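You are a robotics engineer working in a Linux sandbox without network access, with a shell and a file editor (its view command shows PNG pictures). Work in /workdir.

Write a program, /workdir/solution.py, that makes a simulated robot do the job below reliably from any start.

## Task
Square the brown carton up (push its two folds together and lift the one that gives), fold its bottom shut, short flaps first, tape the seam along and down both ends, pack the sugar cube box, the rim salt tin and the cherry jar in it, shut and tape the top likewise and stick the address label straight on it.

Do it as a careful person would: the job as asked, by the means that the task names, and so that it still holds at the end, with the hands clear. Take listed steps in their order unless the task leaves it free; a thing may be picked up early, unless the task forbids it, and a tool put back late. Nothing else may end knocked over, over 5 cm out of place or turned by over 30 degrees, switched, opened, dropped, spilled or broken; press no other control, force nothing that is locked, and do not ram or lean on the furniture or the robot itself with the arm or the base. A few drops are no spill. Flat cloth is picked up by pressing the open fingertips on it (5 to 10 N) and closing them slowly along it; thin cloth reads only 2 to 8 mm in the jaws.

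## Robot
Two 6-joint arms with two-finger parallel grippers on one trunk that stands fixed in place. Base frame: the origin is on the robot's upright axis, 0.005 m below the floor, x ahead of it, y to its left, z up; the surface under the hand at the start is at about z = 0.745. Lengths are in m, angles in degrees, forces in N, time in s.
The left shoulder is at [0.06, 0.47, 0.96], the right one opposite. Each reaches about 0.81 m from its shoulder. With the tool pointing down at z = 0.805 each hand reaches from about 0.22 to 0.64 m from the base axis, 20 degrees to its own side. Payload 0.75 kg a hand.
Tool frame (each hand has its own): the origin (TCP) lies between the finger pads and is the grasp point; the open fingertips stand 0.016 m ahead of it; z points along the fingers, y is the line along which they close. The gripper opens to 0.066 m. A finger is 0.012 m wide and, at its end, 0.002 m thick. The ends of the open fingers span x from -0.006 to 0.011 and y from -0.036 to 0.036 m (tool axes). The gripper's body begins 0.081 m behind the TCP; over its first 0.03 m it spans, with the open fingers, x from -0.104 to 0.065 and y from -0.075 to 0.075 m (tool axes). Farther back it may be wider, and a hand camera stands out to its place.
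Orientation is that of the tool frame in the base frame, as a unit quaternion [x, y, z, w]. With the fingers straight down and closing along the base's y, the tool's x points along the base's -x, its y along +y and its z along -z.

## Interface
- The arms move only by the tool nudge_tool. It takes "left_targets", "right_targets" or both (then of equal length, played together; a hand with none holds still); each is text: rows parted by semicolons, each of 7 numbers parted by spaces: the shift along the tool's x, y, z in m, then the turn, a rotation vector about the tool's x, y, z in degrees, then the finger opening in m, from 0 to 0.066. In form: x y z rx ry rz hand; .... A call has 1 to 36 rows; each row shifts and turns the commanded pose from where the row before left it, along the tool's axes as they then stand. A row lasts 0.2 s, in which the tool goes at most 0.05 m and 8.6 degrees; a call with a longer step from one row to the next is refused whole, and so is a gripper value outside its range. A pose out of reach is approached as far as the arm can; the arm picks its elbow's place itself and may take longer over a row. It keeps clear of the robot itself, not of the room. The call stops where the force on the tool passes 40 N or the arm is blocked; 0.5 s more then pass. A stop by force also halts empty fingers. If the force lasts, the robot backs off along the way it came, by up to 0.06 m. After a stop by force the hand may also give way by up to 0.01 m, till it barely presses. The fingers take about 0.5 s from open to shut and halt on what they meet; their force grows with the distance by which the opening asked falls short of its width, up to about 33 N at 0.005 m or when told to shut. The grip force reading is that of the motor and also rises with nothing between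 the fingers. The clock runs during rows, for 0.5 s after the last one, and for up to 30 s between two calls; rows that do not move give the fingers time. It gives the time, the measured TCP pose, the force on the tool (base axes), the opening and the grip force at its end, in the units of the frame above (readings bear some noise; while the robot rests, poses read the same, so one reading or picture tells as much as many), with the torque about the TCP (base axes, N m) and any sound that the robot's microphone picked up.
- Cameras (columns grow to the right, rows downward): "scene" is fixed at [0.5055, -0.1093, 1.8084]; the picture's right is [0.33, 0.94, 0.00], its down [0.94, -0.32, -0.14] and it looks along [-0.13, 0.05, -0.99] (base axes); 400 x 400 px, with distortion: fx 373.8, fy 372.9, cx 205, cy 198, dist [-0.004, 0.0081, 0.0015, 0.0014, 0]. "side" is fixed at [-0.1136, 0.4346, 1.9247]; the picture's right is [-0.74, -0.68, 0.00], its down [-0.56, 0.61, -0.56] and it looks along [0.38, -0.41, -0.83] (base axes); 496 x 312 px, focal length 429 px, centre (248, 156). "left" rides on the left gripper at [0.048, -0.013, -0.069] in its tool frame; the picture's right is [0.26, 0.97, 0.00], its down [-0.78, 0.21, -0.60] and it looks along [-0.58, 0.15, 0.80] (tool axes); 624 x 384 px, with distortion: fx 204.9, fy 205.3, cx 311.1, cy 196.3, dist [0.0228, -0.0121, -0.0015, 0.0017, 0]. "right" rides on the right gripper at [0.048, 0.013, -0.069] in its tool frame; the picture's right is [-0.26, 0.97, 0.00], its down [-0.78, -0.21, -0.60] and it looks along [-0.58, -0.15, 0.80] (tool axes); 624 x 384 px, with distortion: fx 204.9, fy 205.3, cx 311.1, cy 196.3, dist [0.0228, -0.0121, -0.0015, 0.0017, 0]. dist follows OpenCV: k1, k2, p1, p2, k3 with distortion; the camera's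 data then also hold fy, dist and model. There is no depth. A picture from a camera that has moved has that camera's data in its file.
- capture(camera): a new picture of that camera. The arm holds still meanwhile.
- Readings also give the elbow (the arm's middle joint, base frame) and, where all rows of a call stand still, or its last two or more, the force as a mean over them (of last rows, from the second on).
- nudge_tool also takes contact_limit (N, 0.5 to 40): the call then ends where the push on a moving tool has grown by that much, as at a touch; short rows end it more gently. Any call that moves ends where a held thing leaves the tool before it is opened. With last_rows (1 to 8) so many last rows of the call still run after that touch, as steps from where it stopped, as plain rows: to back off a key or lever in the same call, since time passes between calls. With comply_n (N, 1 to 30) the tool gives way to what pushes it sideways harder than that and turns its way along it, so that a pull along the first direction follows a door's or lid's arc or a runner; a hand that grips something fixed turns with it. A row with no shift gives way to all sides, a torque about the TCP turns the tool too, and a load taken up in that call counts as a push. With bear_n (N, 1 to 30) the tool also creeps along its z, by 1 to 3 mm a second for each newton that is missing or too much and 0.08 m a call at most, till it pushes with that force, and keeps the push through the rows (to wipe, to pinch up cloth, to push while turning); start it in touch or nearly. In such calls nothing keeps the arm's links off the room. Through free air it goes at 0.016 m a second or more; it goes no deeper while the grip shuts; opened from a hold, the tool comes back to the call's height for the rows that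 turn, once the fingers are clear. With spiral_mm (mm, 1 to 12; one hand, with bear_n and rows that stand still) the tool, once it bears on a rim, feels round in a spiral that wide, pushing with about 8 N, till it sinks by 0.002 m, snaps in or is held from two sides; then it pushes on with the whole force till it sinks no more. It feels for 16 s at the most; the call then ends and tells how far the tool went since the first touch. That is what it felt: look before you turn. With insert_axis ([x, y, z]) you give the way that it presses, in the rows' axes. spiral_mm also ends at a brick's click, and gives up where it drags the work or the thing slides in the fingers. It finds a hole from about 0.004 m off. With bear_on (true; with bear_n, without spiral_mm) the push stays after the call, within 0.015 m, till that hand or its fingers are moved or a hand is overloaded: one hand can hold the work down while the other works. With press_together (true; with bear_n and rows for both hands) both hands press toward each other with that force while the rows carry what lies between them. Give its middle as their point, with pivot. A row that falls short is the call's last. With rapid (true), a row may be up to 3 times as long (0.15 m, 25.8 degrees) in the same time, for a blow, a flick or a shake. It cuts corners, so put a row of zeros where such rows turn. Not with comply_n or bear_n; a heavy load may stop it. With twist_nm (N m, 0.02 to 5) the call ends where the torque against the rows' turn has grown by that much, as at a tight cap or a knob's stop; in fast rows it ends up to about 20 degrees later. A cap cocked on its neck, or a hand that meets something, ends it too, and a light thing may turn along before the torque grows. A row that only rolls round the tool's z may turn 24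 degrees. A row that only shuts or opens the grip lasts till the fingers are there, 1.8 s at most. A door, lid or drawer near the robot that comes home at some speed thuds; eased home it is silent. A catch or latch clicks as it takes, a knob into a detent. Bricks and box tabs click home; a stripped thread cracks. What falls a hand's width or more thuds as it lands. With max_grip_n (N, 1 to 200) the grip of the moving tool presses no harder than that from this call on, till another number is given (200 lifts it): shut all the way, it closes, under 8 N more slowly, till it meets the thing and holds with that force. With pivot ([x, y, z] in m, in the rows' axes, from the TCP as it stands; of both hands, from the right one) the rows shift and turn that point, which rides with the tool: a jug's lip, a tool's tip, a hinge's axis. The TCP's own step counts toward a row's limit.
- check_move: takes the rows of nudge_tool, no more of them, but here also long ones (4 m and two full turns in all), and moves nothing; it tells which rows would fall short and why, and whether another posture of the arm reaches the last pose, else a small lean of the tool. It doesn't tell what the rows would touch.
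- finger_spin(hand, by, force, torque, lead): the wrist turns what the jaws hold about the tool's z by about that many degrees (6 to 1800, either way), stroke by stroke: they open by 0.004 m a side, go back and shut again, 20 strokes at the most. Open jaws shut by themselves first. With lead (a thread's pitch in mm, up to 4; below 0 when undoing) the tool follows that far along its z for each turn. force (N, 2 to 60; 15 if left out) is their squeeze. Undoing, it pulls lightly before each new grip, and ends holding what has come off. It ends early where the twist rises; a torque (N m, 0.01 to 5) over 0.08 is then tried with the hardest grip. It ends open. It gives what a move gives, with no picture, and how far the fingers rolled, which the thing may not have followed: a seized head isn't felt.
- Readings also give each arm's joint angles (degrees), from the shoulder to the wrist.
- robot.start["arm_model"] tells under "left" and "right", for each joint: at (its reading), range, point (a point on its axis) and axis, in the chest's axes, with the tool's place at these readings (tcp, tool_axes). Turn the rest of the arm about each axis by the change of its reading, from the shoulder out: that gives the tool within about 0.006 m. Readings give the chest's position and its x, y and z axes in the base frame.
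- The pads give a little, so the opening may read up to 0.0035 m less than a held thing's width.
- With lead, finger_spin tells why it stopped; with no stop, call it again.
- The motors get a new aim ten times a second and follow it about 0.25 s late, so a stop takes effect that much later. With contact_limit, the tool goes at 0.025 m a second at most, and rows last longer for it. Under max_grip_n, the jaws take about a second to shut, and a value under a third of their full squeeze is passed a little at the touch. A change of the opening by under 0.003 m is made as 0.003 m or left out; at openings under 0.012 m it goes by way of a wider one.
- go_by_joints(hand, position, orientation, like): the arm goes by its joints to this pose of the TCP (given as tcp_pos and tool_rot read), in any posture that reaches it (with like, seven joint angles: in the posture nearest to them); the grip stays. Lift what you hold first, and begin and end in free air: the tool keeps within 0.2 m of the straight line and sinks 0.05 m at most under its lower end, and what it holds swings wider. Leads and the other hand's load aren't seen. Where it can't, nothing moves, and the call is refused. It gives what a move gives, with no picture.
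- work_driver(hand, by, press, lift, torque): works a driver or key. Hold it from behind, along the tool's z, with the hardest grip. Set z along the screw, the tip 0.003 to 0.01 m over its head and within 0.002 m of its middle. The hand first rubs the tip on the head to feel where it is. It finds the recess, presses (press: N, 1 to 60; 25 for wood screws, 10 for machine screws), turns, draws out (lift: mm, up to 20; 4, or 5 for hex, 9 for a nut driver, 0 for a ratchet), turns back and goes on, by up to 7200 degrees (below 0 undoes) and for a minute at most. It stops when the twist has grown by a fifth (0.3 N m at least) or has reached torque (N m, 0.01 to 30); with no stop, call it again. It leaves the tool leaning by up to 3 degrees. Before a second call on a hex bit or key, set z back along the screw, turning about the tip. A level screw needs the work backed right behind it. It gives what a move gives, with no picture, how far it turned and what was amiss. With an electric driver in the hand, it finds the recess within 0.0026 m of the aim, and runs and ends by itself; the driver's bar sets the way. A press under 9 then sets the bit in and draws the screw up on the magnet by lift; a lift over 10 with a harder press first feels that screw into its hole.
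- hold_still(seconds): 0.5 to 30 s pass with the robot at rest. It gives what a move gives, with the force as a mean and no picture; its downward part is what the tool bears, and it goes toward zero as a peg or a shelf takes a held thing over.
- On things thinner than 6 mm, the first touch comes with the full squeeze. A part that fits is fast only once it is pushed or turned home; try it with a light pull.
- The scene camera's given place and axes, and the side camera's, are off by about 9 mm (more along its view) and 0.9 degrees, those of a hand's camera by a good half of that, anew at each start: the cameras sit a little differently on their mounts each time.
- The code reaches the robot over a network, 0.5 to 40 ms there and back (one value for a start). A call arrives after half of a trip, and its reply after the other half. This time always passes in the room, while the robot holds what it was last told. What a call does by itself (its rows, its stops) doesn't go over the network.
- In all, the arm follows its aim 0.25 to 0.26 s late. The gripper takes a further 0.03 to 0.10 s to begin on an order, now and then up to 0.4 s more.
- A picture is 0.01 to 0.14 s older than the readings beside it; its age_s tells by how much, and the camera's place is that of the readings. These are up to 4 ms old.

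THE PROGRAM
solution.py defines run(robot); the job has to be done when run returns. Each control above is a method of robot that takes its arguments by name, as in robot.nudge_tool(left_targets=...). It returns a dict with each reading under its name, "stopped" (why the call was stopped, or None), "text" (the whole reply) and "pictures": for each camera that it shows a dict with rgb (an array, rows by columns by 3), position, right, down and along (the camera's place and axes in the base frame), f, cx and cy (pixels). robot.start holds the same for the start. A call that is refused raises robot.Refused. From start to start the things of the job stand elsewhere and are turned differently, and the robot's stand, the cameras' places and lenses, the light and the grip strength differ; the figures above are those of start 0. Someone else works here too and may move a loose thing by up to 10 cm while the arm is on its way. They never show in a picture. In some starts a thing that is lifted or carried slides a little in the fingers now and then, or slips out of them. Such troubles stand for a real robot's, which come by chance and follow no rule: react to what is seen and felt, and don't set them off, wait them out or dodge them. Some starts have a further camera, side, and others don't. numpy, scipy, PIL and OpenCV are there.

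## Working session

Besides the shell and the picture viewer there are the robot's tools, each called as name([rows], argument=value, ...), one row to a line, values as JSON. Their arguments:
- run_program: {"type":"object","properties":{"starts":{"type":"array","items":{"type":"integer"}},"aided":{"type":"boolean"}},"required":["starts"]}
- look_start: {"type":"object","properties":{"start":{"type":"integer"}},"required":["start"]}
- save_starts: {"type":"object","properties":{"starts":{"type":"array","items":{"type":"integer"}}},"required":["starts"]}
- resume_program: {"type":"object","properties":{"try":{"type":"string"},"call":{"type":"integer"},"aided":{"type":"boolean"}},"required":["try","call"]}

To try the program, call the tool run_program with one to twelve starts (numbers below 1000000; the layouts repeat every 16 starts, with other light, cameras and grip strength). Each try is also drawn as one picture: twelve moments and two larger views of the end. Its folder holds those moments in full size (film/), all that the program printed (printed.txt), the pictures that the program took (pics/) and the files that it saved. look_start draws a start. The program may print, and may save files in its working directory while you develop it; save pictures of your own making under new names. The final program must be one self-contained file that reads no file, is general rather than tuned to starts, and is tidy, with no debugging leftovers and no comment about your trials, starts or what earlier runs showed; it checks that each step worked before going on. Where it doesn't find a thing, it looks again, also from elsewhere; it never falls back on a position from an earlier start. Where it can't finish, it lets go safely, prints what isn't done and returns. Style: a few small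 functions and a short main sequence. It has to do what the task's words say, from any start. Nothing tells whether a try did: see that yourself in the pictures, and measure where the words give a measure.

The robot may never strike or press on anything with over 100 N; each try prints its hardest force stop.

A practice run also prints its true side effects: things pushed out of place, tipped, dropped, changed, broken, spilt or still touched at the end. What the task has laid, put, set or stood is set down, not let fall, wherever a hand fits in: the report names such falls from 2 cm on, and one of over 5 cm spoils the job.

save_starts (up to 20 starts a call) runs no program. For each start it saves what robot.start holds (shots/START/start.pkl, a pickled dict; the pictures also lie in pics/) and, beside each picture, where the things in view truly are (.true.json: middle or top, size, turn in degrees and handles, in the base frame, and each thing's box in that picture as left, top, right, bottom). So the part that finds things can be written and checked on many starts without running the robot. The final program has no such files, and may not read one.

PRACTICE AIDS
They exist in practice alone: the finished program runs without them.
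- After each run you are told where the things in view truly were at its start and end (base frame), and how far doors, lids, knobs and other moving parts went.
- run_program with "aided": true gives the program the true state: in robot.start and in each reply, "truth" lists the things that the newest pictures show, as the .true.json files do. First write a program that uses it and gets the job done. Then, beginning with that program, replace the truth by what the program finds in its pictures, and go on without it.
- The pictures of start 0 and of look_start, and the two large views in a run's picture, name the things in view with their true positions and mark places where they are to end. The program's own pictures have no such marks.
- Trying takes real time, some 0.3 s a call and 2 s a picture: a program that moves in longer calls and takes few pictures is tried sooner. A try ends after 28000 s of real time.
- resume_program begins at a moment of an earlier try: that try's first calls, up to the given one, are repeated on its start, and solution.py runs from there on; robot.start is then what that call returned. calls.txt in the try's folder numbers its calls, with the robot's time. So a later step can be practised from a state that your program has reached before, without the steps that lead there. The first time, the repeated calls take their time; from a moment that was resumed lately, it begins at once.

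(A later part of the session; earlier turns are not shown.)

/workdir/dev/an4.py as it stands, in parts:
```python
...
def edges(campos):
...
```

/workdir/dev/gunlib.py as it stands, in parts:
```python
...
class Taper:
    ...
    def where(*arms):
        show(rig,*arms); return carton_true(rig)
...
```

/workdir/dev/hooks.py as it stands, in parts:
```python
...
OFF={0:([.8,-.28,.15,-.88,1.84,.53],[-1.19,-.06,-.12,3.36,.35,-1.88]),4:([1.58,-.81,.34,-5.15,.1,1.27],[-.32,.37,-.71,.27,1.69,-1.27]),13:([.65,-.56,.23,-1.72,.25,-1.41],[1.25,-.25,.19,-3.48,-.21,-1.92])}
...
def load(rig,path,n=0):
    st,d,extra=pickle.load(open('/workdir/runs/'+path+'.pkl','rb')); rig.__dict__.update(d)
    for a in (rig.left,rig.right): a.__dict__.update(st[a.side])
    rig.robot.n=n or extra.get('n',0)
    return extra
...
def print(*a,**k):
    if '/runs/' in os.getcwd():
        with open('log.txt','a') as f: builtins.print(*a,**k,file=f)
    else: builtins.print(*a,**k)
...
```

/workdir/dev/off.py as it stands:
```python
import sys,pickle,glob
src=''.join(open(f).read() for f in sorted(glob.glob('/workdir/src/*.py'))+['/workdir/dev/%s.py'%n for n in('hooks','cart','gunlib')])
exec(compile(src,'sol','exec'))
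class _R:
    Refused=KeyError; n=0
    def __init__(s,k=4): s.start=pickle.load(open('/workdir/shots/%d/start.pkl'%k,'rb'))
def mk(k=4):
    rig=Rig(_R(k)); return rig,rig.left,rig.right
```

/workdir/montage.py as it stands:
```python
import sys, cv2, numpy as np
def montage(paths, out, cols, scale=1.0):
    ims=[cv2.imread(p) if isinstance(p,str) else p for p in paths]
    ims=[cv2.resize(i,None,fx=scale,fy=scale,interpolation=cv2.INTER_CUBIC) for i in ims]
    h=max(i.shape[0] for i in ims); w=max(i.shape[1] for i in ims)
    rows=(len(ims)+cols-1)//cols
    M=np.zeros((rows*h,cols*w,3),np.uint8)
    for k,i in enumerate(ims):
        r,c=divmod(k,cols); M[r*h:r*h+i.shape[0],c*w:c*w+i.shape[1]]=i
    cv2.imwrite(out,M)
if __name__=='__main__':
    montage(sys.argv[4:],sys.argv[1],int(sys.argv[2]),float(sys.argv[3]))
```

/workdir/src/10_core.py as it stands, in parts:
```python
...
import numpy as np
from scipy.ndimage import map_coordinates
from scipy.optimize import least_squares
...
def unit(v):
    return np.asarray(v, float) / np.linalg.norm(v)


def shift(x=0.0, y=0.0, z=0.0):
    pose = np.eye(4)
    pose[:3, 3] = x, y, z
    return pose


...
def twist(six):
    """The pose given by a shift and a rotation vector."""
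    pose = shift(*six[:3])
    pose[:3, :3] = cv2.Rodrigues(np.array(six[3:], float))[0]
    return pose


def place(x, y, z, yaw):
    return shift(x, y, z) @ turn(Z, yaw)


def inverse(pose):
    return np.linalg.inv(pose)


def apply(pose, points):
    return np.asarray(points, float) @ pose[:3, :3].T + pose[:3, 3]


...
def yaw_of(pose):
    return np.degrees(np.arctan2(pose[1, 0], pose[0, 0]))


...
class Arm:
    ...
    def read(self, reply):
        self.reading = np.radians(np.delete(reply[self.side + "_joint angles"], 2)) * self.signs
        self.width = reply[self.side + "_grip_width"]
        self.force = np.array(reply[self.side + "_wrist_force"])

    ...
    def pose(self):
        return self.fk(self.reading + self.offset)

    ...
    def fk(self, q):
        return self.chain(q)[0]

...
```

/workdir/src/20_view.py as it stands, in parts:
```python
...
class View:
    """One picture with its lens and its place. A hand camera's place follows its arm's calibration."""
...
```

run_program(starts=[4,5,9,6], aided=true)

```text
start 4: the program ran to its end; ended at 44 s after 37 calls; force stops 0; side effects: none; picture: runs/056_start4/film.png
truly, at the start (base frame, m): brown carton middle [0.401, -0.137, 0.744], turned -88.0 degrees; sugar cube box middle [0.337, 0.19, 0.759], turned 132.0 degrees; brown carton inside top [0.352, -0.139, 0.831], turned -88.0 degrees; rim salt tin middle [0.296, 0.061, 0.759], turned 123.0 degrees; cherry jar middle [0.429, 0.044, 0.772], turned 159.0 degrees; address label middle [0.541, 0.134, 0.817], turned -113.0 degrees; brown carton left bottom flap middle [0.305, -0.105, 0.751], turned to 0.0 degrees (shut 90.0, open 0.0); brown carton front bottom flap middle [0.302, -0.14, 0.744], turned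 to 0.0 degrees (shut 90.0, open 0.0); brown carton left wall middle [0.4, -0.102, 0.751], turned to 2.0 degrees (shut 90.0, open 0.0); brown carton back bottom flap middle [0.307, -0.31, 0.754], turned to 0.0 degrees (shut 90.0, open 0.0); brown carton back wall middle [0.406, -0.307, 0.754], turned to 178.0 degrees (shut 90.0, open 0.0); brown carton left top flap middle [0.495, -0.099, 0.751], turned to 0.0 degrees (shut 90.0, open 0.0); label feeder middle [0.565, 0.123, 0.78], turned -113.0 degrees; brown carton front top flap middle [0.5, -0.134, 0.744], turned to 0.0 degrees (shut 90.0, open 0.0); brown carton back top flap middle [0.505, -0.304, 0.754], turned to 0.0 degrees (shut 90.0, open 0.0)
truly, at the end (base frame, m): brown carton middle [0.401, -0.137, 0.744], turned -88.0 degrees; sugar cube box middle [0.337, 0.19, 0.759], turned 132.0 degrees; brown carton inside top [0.352, -0.139, 0.831], turned -88.0 degrees; rim salt tin middle [0.296, 0.061, 0.759], turned 123.0 degrees; cherry jar middle [0.429, 0.044, 0.772], turned 159.0 degrees; address label middle [0.541, 0.134, 0.817], turned -113.0 degrees; label feeder middle [0.565, 0.123, 0.78], turned -113.0 degrees; red tape gun middle [0.472, -0.561, 0.771], turned 12.0 degrees; brown carton back bottom flap middle [0.307, -0.31, 0.754], turned to 0.0 degrees (shut 90.0, open 0.0); brown carton right wall middle [0.407, -0.342, 0.747], turned to 2.0 degrees (shut 90.0, open 0.0); brown carton back wall middle [0.406, -0.307, 0.754], turned to 178.0 degrees (shut 90.0, open 0.0); brown carton left wall middle [0.4, -0.102, 0.751], turned to 2.0 degrees (shut 90.0, open 0.0); brown carton left bottom flap middle [0.305, -0.105, 0.751], turned to 0.0 degrees (shut 90.0, open 0.0); brown carton left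 top flap middle [0.495, -0.099, 0.751], turned to 0.0 degrees (shut 90.0, open 0.0); brown carton back top flap middle [0.505, -0.304, 0.754], turned to 0.0 degrees (shut 90.0, open 0.0)
truly, parts that move: brown carton left bottom flap turns from 90 (shut) to 0 (open) degrees: 0 at the start, 0 to 0 on the way, 0 at the end; brown carton front bottom flap turns from 90 (shut) to 0 (open) degrees: 0 at the start, 0 to 0 on the way, 0 at the end; brown carton left wall turns from 90 (shut) to 0 (open) degrees: 2 at the start, 2 to 2 on the way, 2 at the end; brown carton back bottom flap turns from 90 (shut) to 0 (open) degrees: 0 at the start, 0 to 0 on the way, 0 at the end; brown carton back wall turns from 90 (shut) to 0 (open) degrees: 178 at the start, 178 to 178 on the way, 178 at the end; brown carton left top flap turns from 90 (shut) to 0 (open) degrees: 0 at the start, 0 to 0 on the way, 0 at the end; brown carton front top flap turns from 90 (shut) to 0 (open) degrees: 0 at the start, 0 to 0 on the way, 0 at the end; brown carton back top flap turns from 90 (shut) to 0 (open) degrees: 0 at the start, 0 to 0 on the way, 0 at the end

start 5: the program ran to its end; ended at 44 s after 37 calls; force stops 0; side effects: none; picture: runs/056_start5/film.png
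truly, at the start (base frame, m): brown carton middle [0.485, -0.222, 0.734], turned -89.0 degrees; sugar cube box middle [0.289, -0.013, 0.749], turned -69.0 degrees; brown carton inside top [0.436, -0.223, 0.821], turned -89.0 degrees; rim salt tin middle [0.437, 0.182, 0.749], turned 88.0 degrees; cherry jar middle [0.337, 0.171, 0.762], turned -63.0 degrees; address label middle [0.566, 0.072, 0.808], turned -69.0 degrees; brown carton left bottom flap middle [0.389, -0.189, 0.741], turned to 0.0 degrees (shut 90.0, open 0.0); brown carton front bottom flap middle [0.386, -0.224, 0.734], turned to 0.0 degrees (shut 90.0, open 0.0); brown carton left wall middle [0.484, -0.187, 0.741], turned to 2.0 degrees (shut 90.0, open 0.0); brown carton back bottom flap middle [0.39, -0.394, 0.744], turned to 0.0 degrees (shut 90.0, open 0.0); brown carton back wall middle [0.489, -0.392, 0.744], turned to 178.0 degrees (shut 90.0, open 0.0); brown carton left top flap middle [0.579, -0.185, 0.741], turned to 0.0 degrees (shut 90.0, open 0.0); brown carton front top flap middle [0.584, -0.22, 0.734], turned to 0.0 degrees (shut 90.0, open 0.0); label feeder middle [0.59, 0.082, 0.77], turned -69.0 degrees; brown carton back top flap middle [0.588, -0.389, 0.744], turned to 0.0 degrees (shut 90.0, open 0.0); leaflet middle [0.766, -0.254, 0.865], turned -86.0 degrees
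truly, at the end (base frame, m): brown carton middle [0.485, -0.222, 0.734], turned -89.0 degrees; sugar cube box middle [0.289, -0.013, 0.749], turned -69.0 degrees; brown carton inside top [0.436, -0.223, 0.821], turned -89.0 degrees; rim salt tin middle [0.437, 0.182, 0.749], turned 88.0 degrees; cherry jar middle [0.337, 0.171, 0.762], turned -63.0 degrees; address label middle [0.566, 0.072, 0.808], turned -69.0 degrees; label feeder middle [0.59, 0.082, 0.77], turned -69.0 degrees; brown carton back bottom flap middle [0.39, -0.394, 0.744], turned to 0.0 degrees (shut 90.0, open 0.0); brown carton back wall middle [0.489, -0.392, 0.744], turned to 178.0 degrees (shut 90.0, open 0.0)
truly, parts that move: brown carton left bottom flap turns from 90 (shut) to 0 (open) degrees: 0 at the start, 0 to 0 on the way, 0 at the end; brown carton front bottom flap turns from 90 (shut) to 0 (open) degrees: 0 at the start, 0 to 0 on the way, 0 at the end; brown carton left wall turns from 90 (shut) to 0 (open) degrees: 2 at the start, 2 to 2 on the way, 2 at the end; brown carton back bottom flap turns from 90 (shut) to 0 (open) degrees: 0 at the start, 0 to 0 on the way, 0 at the end; brown carton back wall turns from 90 (shut) to 0 (open) degrees: 178 at the start, 178 to 178 on the way, 178 at the end; brown carton left top flap turns from 90 (shut) to 0 (open) degrees: 0 at the start, 0 to 0 on the way, 0 at the end; brown carton front top flap turns from 90 (shut) to 0 (open) degrees: 0 at the start, 0 to 0 on the way, 0 at the end; brown carton back top flap turns from 90 (shut) to 0 (open) degrees: 0 at the start, 0 to 0 on the way, 0 at the end

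start 9: the program ran to its end; ended at 46 s after 37 calls; force stops 0; side effects: none; picture: runs/056_start9/film.png
truly, at the start (base frame, m): brown carton middle [0.25, -0.17, 0.741], turned -92.0 degrees; sugar cube box middle [0.351, 0.035, 0.756], turned -36.0 degrees; brown carton inside top [0.201, -0.169, 0.828], turned -92.0 degrees; rim salt tin middle [0.323, 0.247, 0.756], turned 69.0 degrees; cherry jar middle [0.349, 0.159, 0.769], turned 45.0 degrees; address label middle [0.489, 0.055, 0.814], turned -91.0 degrees; label feeder middle [0.515, 0.055, 0.777], turned -91.0 degrees; brown carton left top flap middle [0.346, -0.138, 0.748], turned to 0.0 degrees (shut 90.0, open 0.0); brown carton left wall middle [0.251, -0.135, 0.748], turned to 2.0 degrees (shut 90.0, open 0.0); brown carton front top flap middle [0.349, -0.173, 0.741], turned to 0.0 degrees (shut 90.0, open 0.0); brown carton left bottom flap middle [0.156, -0.133, 0.748], turned to 0.0 degrees (shut 90.0, open 0.0); brown carton back top flap middle [0.344, -0.343, 0.751], turned to 0.0 degrees (shut 90.0, open 0.0); brown carton back wall middle [0.245, -0.34, 0.751], turned to 178.0 degrees (shut 90.0, open 0.0); brown carton front bottom flap middle [0.151, -0.168, 0.741], turned to 0.0 degrees (shut 90.0, open 0.0); brown carton back bottom flap middle [0.147, -0.337, 0.751], turned to 0.0 degrees (shut 90.0, open 0.0)
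truly, at the end (base frame, m): brown carton middle [0.25, -0.17, 0.741], turned -92.0 degrees; sugar cube box middle [0.351, 0.035, 0.756], turned -36.0 degrees; brown carton inside top [0.201, -0.169, 0.828], turned -92.0 degrees; rim salt tin middle [0.323, 0.247, 0.756], turned 69.0 degrees; cherry jar middle [0.349, 0.159, 0.769], turned 45.0 degrees; address label middle [0.489, 0.055, 0.814], turned -91.0 degrees; label feeder middle [0.515, 0.055, 0.777], turned -91.0 degrees; red tape gun middle [0.318, -0.632, 0.768], turned -10.0 degrees; brown carton back wall middle [0.245, -0.34, 0.751], turned to 178.0 degrees (shut 90.0, open 0.0); brown carton back top flap middle [0.344, -0.343, 0.751], turned to 0.0 degrees (shut 90.0, open 0.0); brown carton back bottom flap middle [0.147, -0.337, 0.751], turned to 0.0 degrees (shut 90.0, open 0.0); brown carton left top flap middle [0.346, -0.138, 0.748], turned to 0.0 degrees (shut 90.0, open 0.0); brown carton left wall middle [0.251, -0.135, 0.748], turned to 2.0 degrees (shut 90.0, open 0.0)
truly, parts that move: brown carton left top flap turns from 90 (shut) to 0 (open) degrees: 0 at the start, 0 to 0 on the way, 0 at the end; brown carton left wall turns from 90 (shut) to 0 (open) degrees: 2 at the start, 2 to 2 on the way, 2 at the end; brown carton front top flap turns from 90 (shut) to 0 (open) degrees: 0 at the start, 0 to 0 on the way, 0 at the end; brown carton left bottom flap turns from 90 (shut) to 0 (open) degrees: 0 at the start, 0 to 0 on the way, 0 at the end; brown carton back top flap turns from 90 (shut) to 0 (open) degrees: 0 at the start, 0 to 0 on the way, 0 at the end; brown carton back wall turns from 90 (shut) to 0 (open) degrees: 178 at the start, 178 to 178 on the way, 178 at the end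; brown carton front bottom flap turns from 90 (shut) to 0 (open) degrees: 0 at the start, 0 to 0 on the way, 0 at the end; brown carton back bottom flap turns from 90 (shut) to 0 (open) degrees: 0 at the start, 0 to 0 on the way, 0 at the end

start 6: the program ran to its end; ended at 44 s after 37 calls; force stops 0; side effects: none; picture: runs/056_start6/film.png
truly, at the start (base frame, m): brown carton middle [0.332, -0.089, 0.746], turned -99.0 degrees; sugar cube box middle [0.272, 0.153, 0.761], turned -134.0 degrees; brown carton inside top [0.283, -0.082, 0.833], turned -99.0 degrees; rim salt tin middle [0.368, 0.335, 0.761], turned 2.0 degrees; cherry jar middle [0.362, 0.087, 0.774], turned 25.0 degrees; address label middle [0.496, 0.126, 0.82], turned -114.0 degrees; brown carton left wall middle [0.338, -0.055, 0.753], turned to 2.0 degrees (shut 90.0, open 0.0); brown carton left top flap middle [0.431, -0.069, 0.753], turned to 0.0 degrees (shut 90.0, open 0.0); brown carton front top flap middle [0.43, -0.105, 0.746], turned to 0.0 degrees (shut 90.0, open 0.0); brown carton left bottom flap middle [0.244, -0.04, 0.753], turned to 0.0 degrees (shut 90.0, open 0.0); brown carton front bottom flap middle [0.235, -0.074, 0.746], turned to 0.0 degrees (shut 90.0, open 0.0); label feeder middle [0.519, 0.116, 0.782], turned -114.0 degrees; brown carton back wall middle [0.306, -0.257, 0.756], turned to 178.0 degrees (shut 90.0, open 0.0); brown carton back top flap middle [0.404, -0.272, 0.756], turned to 0.0 degrees (shut 90.0, open 0.0); brown carton back bottom flap middle [0.208, -0.242, 0.756], turned to 0.0 degrees (shut 90.0, open 0.0); leaflet middle [0.622, -0.214, 0.877], turned -96.0 degrees
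truly, at the end (base frame, m): brown carton middle [0.332, -0.089, 0.746], turned -99.0 degrees; sugar cube box middle [0.272, 0.153, 0.761], turned -134.0 degrees; brown carton inside top [0.283, -0.082, 0.833], turned -99.0 degrees; rim salt tin middle [0.368, 0.335, 0.761], turned 2.0 degrees; cherry jar middle [0.362, 0.087, 0.774], turned 25.0 degrees; address label middle [0.496, 0.126, 0.82], turned -114.0 degrees; label feeder middle [0.519, 0.116, 0.782], turned -114.0 degrees; red tape gun middle [0.304, -0.581, 0.773], turned 19.0 degrees; brown carton left wall middle [0.338, -0.055, 0.753], turned to 2.0 degrees (shut 90.0, open 0.0); brown carton left bottom flap middle [0.244, -0.04, 0.753], turned to 0.0 degrees (shut 90.0, open 0.0); brown carton left top flap middle [0.431, -0.069, 0.753], turned to 0.0 degrees (shut 90.0, open 0.0); brown carton right top flap middle [0.395, -0.307, 0.749], turned to -0.0 degrees (shut 90.0, open 0.0); brown carton front bottom flap middle [0.235, -0.074, 0.746], turned to 0.0 degrees (shut 90.0, open 0.0); brown carton front top flap middle [0.43, -0.105, 0.746], turned to 0.0 degrees (shut 90.0, open 0.0); brown carton back wall middle [0.306, -0.257, 0.756], turned to 178.0 degrees (shut 90.0, open 0.0); brown carton back top flap middle [0.404, -0.272, 0.756], turned to 0.0 degrees (shut 90.0, open 0.0)
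truly, parts that move: brown carton left wall turns from 90 (shut) to 0 (open) degrees: 2 at the start, 2 to 2 on the way, 2 at the end; brown carton left top flap turns from 90 (shut) to 0 (open) degrees: 0 at the start, 0 to 0 on the way, 0 at the end; brown carton front top flap turns from 90 (shut) to 0 (open) degrees: 0 at the start, 0 to 0 on the way, 0 at the end; brown carton left bottom flap turns from 90 (shut) to 0 (open) degrees: 0 at the start, 0 to 0 on the way, 0 at the end; brown carton front bottom flap turns from 90 (shut) to 0 (open) degrees: 0 at the start, 0 to 0 on the way, 0 at the end; brown carton back wall turns from 90 (shut) to 0 (open) degrees: 178 at the start, 178 to 178 on the way, 178 at the end; brown carton back top flap turns from 90 (shut) to 0 (open) degrees: 0 at the start, 0 to 0 on the way, 0 at the end; brown carton back bottom flap turns from 90 (shut) to 0 (open) degrees: 0 at the start, 0 to 0 on the way, 0 at the end
```

```bash
cd /workdir && cat >> dev/off.py <<'E'
sys.path.insert(0,'/workdir')
from montage import montage
def views_of(run,name='views',k=4):
    rig,L,R=mk(k); ds,T=pickle.load(open('/workdir/runs/%s/%s.pkl'%(run,name),'rb')); vs=[]
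    for d in ds:
        v=View.__new__(View); v.__dict__.update(d); v.arm={'left':L,'right':R,None:None}[d['arm']]; vs.append(v)
    return rig,vs,T
E
python3 - <<'E'
exec(open('dev/off.py').read())
rig,vs,T=views_of('056_start9')
montage([v.rgb[...,::-1] for v in vs if v.arm is rig.left]+[v.rgb[...,::-1] for v in vs if v.arm is rig.right],'tmp/m.png',4,.6)
for s in (4,5,6,9):
    rig,vs,T=views_of('056_start%d'%s); print({k:(T[k]['centre'],T[k]['yaw'],T[k]['size']) for k in ('leaflet','red tape gun') if k in T})
E
cat runs/056*/log.txt
```

```text
{'leaflet': ([0.762, -0.295, 0.875], -93.0, [0.42, 0.193, 0.265]), 'red tape gun': ([0.472, -0.561, 0.771], 12.0, [0.307, 0.125, 0.058])}
{'leaflet': ([0.766, -0.254, 0.865], -86.0, [0.42, 0.193, 0.265]), 'red tape gun': ([0.659, -0.627, 0.761], 30.0, [0.307, 0.125, 0.058])}
{'leaflet': ([0.622, -0.214, 0.877], -96.0, [0.42, 0.193, 0.265]), 'red tape gun': ([0.304, -0.581, 0.773], 19.0, [0.307, 0.125, 0.058])}
{'leaflet': ([0.689, -0.253, 0.872], -96.0, [0.42, 0.193, 0.265]), 'red tape gun': ([0.318, -0.632, 0.768], -10.0, [0.307, 0.125, 0.058])}cat: 'runs/056*/log.txt': No such file or directory
```

View /workdir/tmp/m.png

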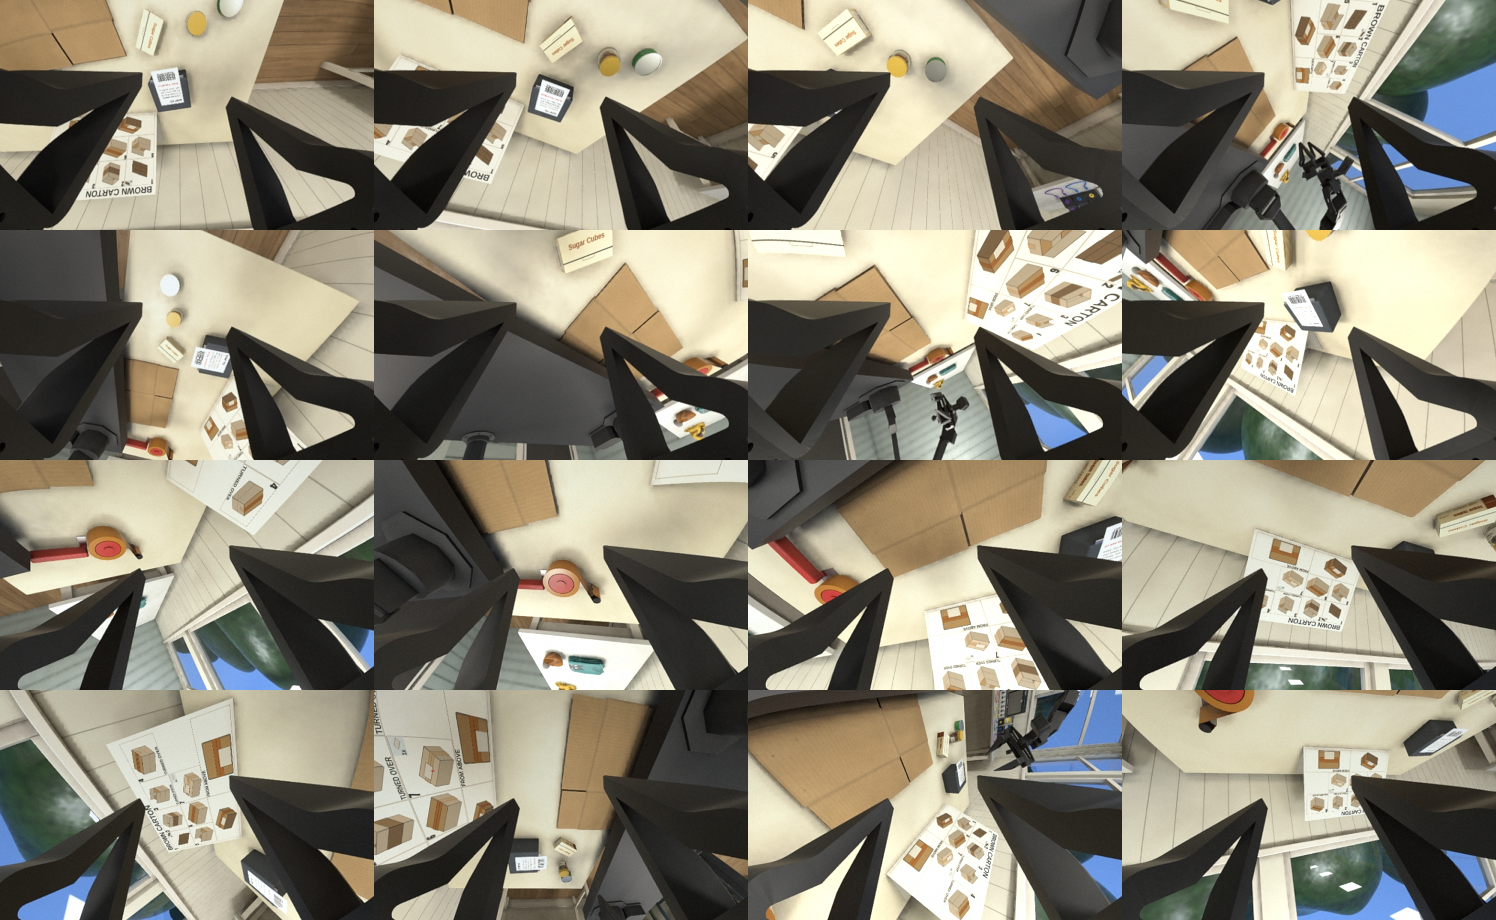

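```bash
cd /workdir && cat > src/20_view.py <<'E'


# ---------------------------------------------------------------- cameras

class View:
    """One picture with its lens and its place. A hand camera's place follows its arm's calibration."""

    def __init__(self, data, arm=None):
        self.arm = arm
        self.tone = np.log(cv2.GaussianBlur(data["rgb"].astype(np.float32), (0, 0), 0.8) + 6)
        self.focal = np.array([data["f"], data.get("fy", data["f"])])
        self.centre = np.array([data["cx"], data["cy"]]) - 0.5
        self.dist = np.array(data.get("dist", np.zeros(5)), float)
        self.given = shift(*data["position"])
        axes = np.column_stack([data["right"], data["down"], data["along"]])
        self.given[:3, :3] = Rotation.from_matrix(axes).as_matrix()
        self.pose = self.given
        if arm:
            self.reading = arm.reading
            self.on_tool = inverse(arm.fk(arm.reading)) @ self.given

    def calibrate(self, errors):
        """Places the camera by the errors of its mount (six numbers) and of its arm's joints (six more)."""
        seat = self.arm.fk(self.reading + errors[6:]) @ self.on_tool if self.arm else self.given
        self.pose = seat @ twist(errors[:6])

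    def learn_card(self, tone):
        """Maps how much each pixel looks like card of this tone; what looks like the robot stays unknown."""
        relative = self.tone - tone
        self.card = np.clip(1 + (relative[..., 0] - relative[..., 2]) / 0.36, -0.1, 1.1)
        dark = ((relative[..., 0] < -0.55) & (self.card < 0.45)).astype(np.uint8)
        self.card[cv2.dilate(cv2.erode(dark, np.ones((5, 5))), np.ones((9, 9))) > 0] = np.nan

    def project(self, points):
        x, y, z = np.moveaxis((points - self.pose[:3, 3]) @ self.pose[:3, :3], -1, 0)
        x, y = np.where(z > 0.01, (x, y), 9) / np.maximum(z, 0.01)
        k1, k2, p1, p2, k3 = self.dist
        r = np.minimum(x * x + y * y, 4)
        gain = 1 + r * (k1 + r * (k2 + r * k3)) + 2 * np.clip(p1 * y + p2 * x, -0.1, 0.1)
        return np.stack([x * gain + p2 * r, y * gain + p1 * r], -1) * self.focal + self.centre


def sample(image, pixels):
    """The image's values at any array of pixels; not a number outside it."""
    flat = np.clip(pixels, -9, 9999).astype(np.float32).reshape(-1, pixels.shape[-2], 2)
    values = cv2.remap(image, flat, None, cv2.INTER_LINEAR, borderValue=(np.nan,) * 4)
    return values.reshape(pixels.shape[:-1] + image.shape[2:])


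def outline(view, corners):
    """Points along the silhouette of a convex body, as mixes of its corners, with their outward normals."""
    pixels = view.project(corners)
    rays = corners - view.pose[:3, 3]
    ahead = unit(np.sum(rays / np.linalg.norm(rays, axis=1)[:, None], 0))
    across = np.linalg.svd([ahead])[2][1:]
    ring = cv2.convexHull((rays @ across.T / np.maximum(rays @ ahead, 1e-3)[:, None]).astype(np.float32), returnPoints=False)[:, 0]
    single, mixes, steps = np.eye(len(corners)), [], []
    for a, b in zip(ring, np.roll(ring, 1)):
        for share in np.linspace(0.05, 0.95, int(np.linalg.norm(corners[a] - corners[b]) / 0.012)):
            mixes.append(single[a] + share * (single[b] - single[a]))
            steps.append(0.001 * unit(corners[b] - corners[a]))
    points = np.array(mixes) @ corners
    pixels = view.project(points)
    normals = (view.project(points + steps) - pixels)[:, ::-1] * (1, -1)
    outward = pixels - view.project(0.99 * points + 0.01 * corners.mean(0))
    normals *= (np.sign(np.sum(normals * outward, 1)) / (np.linalg.norm(normals, axis=1) + 1e-9))[:, None]
    return np.array(mixes), pixels, normals


def card_edges(view, corners, reach):
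    """Where the card ends in a picture, within `reach` pixels of the body's expected silhouette."""
    mixes, pixels, normals = outline(view, corners)
    steps = np.arange(-reach - 3, reach + 3.1, 0.5)
    profiles = sample(view.card, pixels[:, None] + normals[:, None] * steps[:, None])
    falls = np.nan_to_num(sliding_window_view(profiles, 13, axis=1) @ np.sign(np.arange(6, -7, -1)) / 6)
    best = np.argmax(falls - 0.15 * np.abs(steps[6:-6]) / max(reach, 10), 1)
    seen = falls.max(1) > 0.5
    return mixes[seen], (pixels + normals * steps[6:-6][best, None])[seen], normals[seen]


def fit_edges(views, body, spread, reaches):
    """Fits the numbers that `body` turns into corners to the card's edges. Gives them, and the hits per view."""
    guess = np.zeros(len(spread))
    for reach in reaches:
        found = [card_edges(view, body(guess * spread), reach) for view in views]

        def misses(trial):
            corners = body(trial * spread)
            return [np.sum((view.project(mixes @ corners) - pixels) * normals, 1)
                    for view, (mixes, pixels, normals) in zip(views, found)]

        def costs(trial):
            miss = np.hstack(misses(trial)) / max(0.7, reach / 6)
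            return np.r_[np.sign(miss) * np.sqrt(np.log1p(miss ** 2)), trial]

        guess = least_squares(costs, guess, max_nfev=8).x
    return guess * spread, [np.sum(np.abs(miss) < 1.5) for miss in misses(guess)]


# ---------------------------------------------------------------- finding things by their looks

WARM, RED, GREEN, YELLOW, BRIGHT = np.array([[1, 0, -1], [1, -1, 0], [-1, 1, 0], [0, 1, -1], [0, 1, 0]], np.float32)


def ring(radius, z, x=0.0, y=0.0, count=16):
    angles = np.arange(count) * 2 * np.pi / count
    return np.c_[x + radius * np.cos(angles), y + radius * np.sin(angles), np.full(count, z)]


def frame(x0, x1, y0, y1, z, grow=0.0, count=5):
    """Points along the sides of a level rectangle, moved outward by `grow`."""
    xs, ys = np.linspace(x0, x1, count + 2)[1:-1], np.linspace(y0, y1, count + 2)[1:-1]
    return np.array([(x, y, z) for x in xs for y in (y0 - grow, y1 + grow)] + [(x, y, z) for y in ys for x in (x0 - grow, x1 + grow)])


def likeness(views, marks, spots, floor):
    """How well the best views show a thing at each spot (x, y, yaw), from 0 to 1.

    A mark is two rows of points on the thing, the colour in which the first should exceed the second
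    (None: any), and by how much."""
    cos, sin = np.cos(np.radians(spots[:, 2:])), np.sin(np.radians(spots[:, 2:]))
    scores = np.ones((len(views), len(spots)))
    for score, view in zip(scores, views):
        for inner, outer, colour, contrast in marks:
            alive = np.flatnonzero(score > 0.004)
            x, y, z = np.r_[inner, outer].T
            for i in np.array_split(alive, 1 + len(alive) // 2000) if len(alive) else []:
                points = [spots[i, :1] + cos[i] * x - sin[i] * y, spots[i, 1:2] + sin[i] * x + cos[i] * y, floor + z + 0 * cos[i]]
                tones = sample(view.tone, view.project(np.stack(points, -1)))
                step = np.nan_to_num(tones[:, :len(inner)] - tones[:, len(inner):])
                step = np.abs(step).max(-1) if colour is None else step @ colour
                score[i] *= np.clip(1.25 * step / contrast - 0.25, 0, 1).mean(1)
    return np.sort(np.where(scores > 0.004, scores, 0) ** (1 / len(marks)), 0)[-3:].mean(0)


def grid(*axes):
    return np.stack(np.meshgrid(*axes, indexing="ij"), -1).reshape(-1, len(axes))


def search(views, marks, floor, xs, ys, yaws):
    """The pose at which a thing shows best in a region, and its likeness there. The first two marks guide the search."""
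    spots = grid(xs, ys, yaws)
    rough = likeness(views, marks[:2], spots, floor)
    pitch = np.array([axis[1] - axis[0] if len(axis) > 1 else 0 for axis in (xs, ys, yaws)])
    around = np.unique(grid(*[np.linspace(-1, 1, 5)] * 3) * pitch, axis=0)
    found = []
    for _ in range(5):
        spot = spots[np.argmax(rough)]
        rough[np.all(np.abs(spots - spot) <= 2.1 * pitch, 1)] = 0
        for scale in (1.5, 1, 0.5, 0.25, 0.12):
            scores = likeness(views, marks, spot + scale * around, floor)
            spot = spot + scale * around[scores >= 0.995 * scores.max()].mean(0)
        found.append((scores.max(), *spot))
    score, x, y, yaw = max(found)
    return place(x, y, floor, yaw), score
E
cat > src/25_eyes.py <<'E'


# ---------------------------------------------------------------- the survey

SURVEY = [((0.37, 0.12, 1.1, -90, 90, -60), (0.42, -0.34, 1.11, -40, 50, 30)),
          ((0.3, 0.06, 1.03, -30, 80, -30), (0.43, -0.46, 1.0, 0, 100, 90)),
          ((0.26, 0.21, 1.02, -50, 90, -60), (0.28, -0.28, 0.99, 20, 90, 30)),
          ((0.27, 0.08, 1.03, -30, 30, 90), (0.31, -0.31, 1.0, 0, 60, -30)),
          ((0.39, 0.23, 1.09, -40, 100, 60), (0.41, -0.37, 0.99, -10, 30, -90)),
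          ((0.26, 0.07, 0.96, -70, 80, 90), (0.44, -0.33, 1.06, 50, 100, -60)),
          ((0.43, 0.02, 0.97, -70, 50, 60), (0.28, -0.44, 1.0, 90, 30, 90)),
          ((0.38, 0.23, 0.98, -70, 50, -30), (0.26, -0.53, 1.06, 20, 50, 0))]
FLAT = np.array([(x, y, z) for x in (-0.142, 0.142) for y, z in
                 ((0.12, 0), (0.12, 0.007), (-0.05, 0.013), (-0.29, 0.013), (-0.29, 0.006), (-0.12, 0))])
FLAT_MARKS = [(frame(-0.142, 0.142, -0.29, 0.12, 0, -g), frame(-0.142, 0.142, -0.29, 0.12, 0, g), WARM, 0.28) for g in (0.045, 0.02)]


def calibrate(views):
    """Finds the flat carton and, from its outline, the errors of all cameras and joints."""
    rough, score = search(views, FLAT_MARKS, 0.74, np.arange(0.18, 0.6, 0.02), np.arange(-0.36, 0.04, 0.02), np.arange(-40, 41, 8))
    cameras = list(dict.fromkeys(view.arm for view in views))
    inside = apply(rough, grid(np.linspace(-0.11, 0.11, 12), np.linspace(-0.25, 0.08, 16), [0]))
    cards = {}
    for camera in cameras:
        tones = np.vstack([sample(view.tone, view.project(inside)) for view in views if view.arm is camera])
        cards[camera] = np.median(tones[tones @ WARM > 0.38], 0)
    for view in views:
        view.learn_card(cards[view.arm])
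    on_arm = np.r_[[0.003] * 3, [0.008] * 3, 0.02, 0.012, 0.012, 0.06, 0.03, 0.03]
    fixed = np.r_[0.006, 0.006, 0.012, [0.015] * 3, [0] * 6]

    def body(numbers):
        for view in views:
            view.calibrate(numbers[4:].reshape(-1, 12)[cameras.index(view.arm)])
        return apply(rough @ place(*numbers[:4]), FLAT)

    spread = np.hstack([(0.1, 0.1, 0.008, 20)] + [on_arm if camera else fixed for camera in cameras])
    numbers, hits = fit_edges(views, body, spread, (36, 24, 14, 8, 5, 4))
    body(numbers)
    return rough @ place(*numbers[:4]), dict(zip(cameras, numbers[4:].reshape(-1, 12))), cards, hits, rough, score
E
sed -i 's/^from scipy.ndimage import map_coordinates/from numpy.lib.stride_tricks import sliding_window_view/' src/10_core.py
python3 - <<'E'
s=open('dev/off.py').read()
s=s.replace("vs.append(v)","vs.append(v); v.pose=v.given if name=='views' else v.pose\n        if 'tone' not in d: v.tone=np.log(cv2.GaussianBlur(v.rgb.astype(np.float32),(0,0),.8)+6)")
s='import os; os.environ["OMP_NUM_THREADS"]="1"; os.environ["OPENBLAS_NUM_THREADS"]="1"\n'+s
open('dev/off.py','w').write(s)
E
cat > tmp/c.py <<'E'
exec(open('dev/off.py').read())
for s in (4,5,6,9):
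    rig,vs,T=views_of('056_start%d'%s); t=time.time()
    C,err,cards,hits,rough,score=calibrate(vs); c=T['brown carton']
    print(s,'%.1fs'%(time.time()-t),'rough',((rough[:3,3]-c['centre'])*1e3).round(),'%.2f'%score,'fine',((C[:3,3]-c['centre']+[0,0,.0018])*1e3).round(1),'%.1f'%(yaw_of(C)-90-c['yaw']),np.array(hits))
    for k,e in err.items(): print('   ',(e[:3]*1e3).round(1),np.degrees(e[3:6]).round(2),np.degrees(e[6:]).round(2),np.exp(cards[k]).round(),'%.2f'%(cards[k]@WARM))
    pickle.dump((C,[v.pose for v in vs]),open('tmp/cal%d.pkl'%s,'wb'))
print(OFF[4])
E
python3 tmp/c.py
```

```text
4 4.5s rough [ 5. 13. -4.] 0.91 fine [ 1.4 -3.9 -1.3] -0.9 [ 79   0  52  16  99  22  70  80  54  81  23  78  85  68  95  77  62 113]
    [ 3.4 -2.9  4.3] [0.14 0.13 0.13] [ 1.43 -0.87  0.19 -4.97  0.08  1.45] [170. 132.  90.] 0.63
    [-1.2 -2.9 -1.2] [-0.59 -0.32 -0.34] [-1.06  0.44 -0.54  0.46  1.66 -1.15] [162. 125.  84.] 0.65
    [ 3.  -8.6  6.6] [0.97 0.43 0.32] [0. 0. 0. 0. 0. 0.] [158. 118.  79.] 0.69
5 4.0s rough [-1.  3.  6.] 0.98 fine [ 7.3 -0.7 -0.1] 0.6 [ 60  37  64  34 106  20  75  98  84  86  20  53  62  95  91  99  67 113]
    [ 2.2 -2.4 -9.7] [-0.18 -0.41 -0.13] [ 0.62  0.05 -0.23 -0.07  0.48  2.11] [206. 162. 109.] 0.63
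    [  5.   -3.3 -10.7] [ 0.19 -0.35 -0.03] [-0.66 -0.36 -0.11  1.12 -0.77  4.17] [182. 146.  99.] 0.61
    [  1.4   1.6 -11.6] [-0.56  0.4   0.18] [0. 0. 0. 0. 0. 0.] [177. 141.  97.] 0.60
6 4.6s rough [27. -8. -6.] 0.96 fine [  3.   -0.8 -10.3] 0.7 [35  0 47 11 73 23 40 66 50 76 11 52 73 53 70 59 46 82]
    [4.2 1.  0.7] [ 0.05 -0.42 -0.37] [ 0.79  0.72 -0.13 -0.5   0.57  0.6 ] [182. 141.  96.] 0.64
    [ 1.8 -5.6 -2.2] [ 0.03  0.12 -0.29] [-1.33  1.32 -0.87  2.76  0.51 -3.77] [195. 157. 109.] 0.58
    [  1.7   2.5 -12.1] [-0.23  0.36  0.73] [0. 0. 0. 0. 0. 0.] [169. 132.  90.] 0.63
9 4.6s rough [16.  9. -1.] 0.82 fine [ 3.  -1.9 -3.9] 0.4 [24 13 20 16 50 10 51 46 35 66 13 47 61 55 45 57 26 50]
    [1.6 5.1 4.6] [-0.1   0.11 -0.41] [-1.15  0.41 -0.22  4.21 -0.73 -5.18] [188. 155. 110.] 0.54
    [ 2.7 -5.5  5.3] [0.16 0.25 0.09] [-0.86 -0.28  0.39  0.45 -0.9  -0.35] [171. 143. 102.] 0.52
    [ -1.4   5.5 -11.7] [ 0.57 -0.27  0.31] [0. 0. 0. 0. 0. 0.] [180. 142.  99.] 0.60
([1.58, -0.81, 0.34, -5.15, 0.1, 1.27], [-0.32, 0.37, -0.71, 0.27, 1.69, -1.27])
```

```bash
cd /workdir && cat > tmp/d.py <<'E'
exec(open('dev/off.py').read())
ims=[]
for s in (4,5,6,9):
    rig,vs,T=views_of('056_start%d'%s); C,err,cards,hits,rough,score=calibrate(vs)
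    for a in (rig.left,rig.right):
        mine=[v for v in vs if v.arm is a]; im=np.max([v.rgb for v in mine],0)[...,::-1].copy(); v=mine[0]
        for y in (-1,1):
            P=np.array([[x,y*yy,.016] for x in (-.006,.011) for yy in (.034,.036)]); v.pose=v.on_tool; u0=v.project(P); v.pose=v.on_tool@twist(err[a][:6]); u1=v.project(P); c=u0.mean(0).round()
            p=cv2.resize(cv2.getRectSubPix(im,(47,47),tuple(c)),None,fx=4,fy=4,interpolation=cv2.INTER_CUBIC)
            for u,col in ((u0,(255,0,0)),(u1,(0,0,255))):
                for q in u: cv2.circle(p,tuple(((q-c+23.5)*4).round().astype(int)),2,col,-1)
            ims.append(p)
montage(ims,'tmp/m.png',8)
E
python3 tmp/d.py
```

```text
(no output)
```

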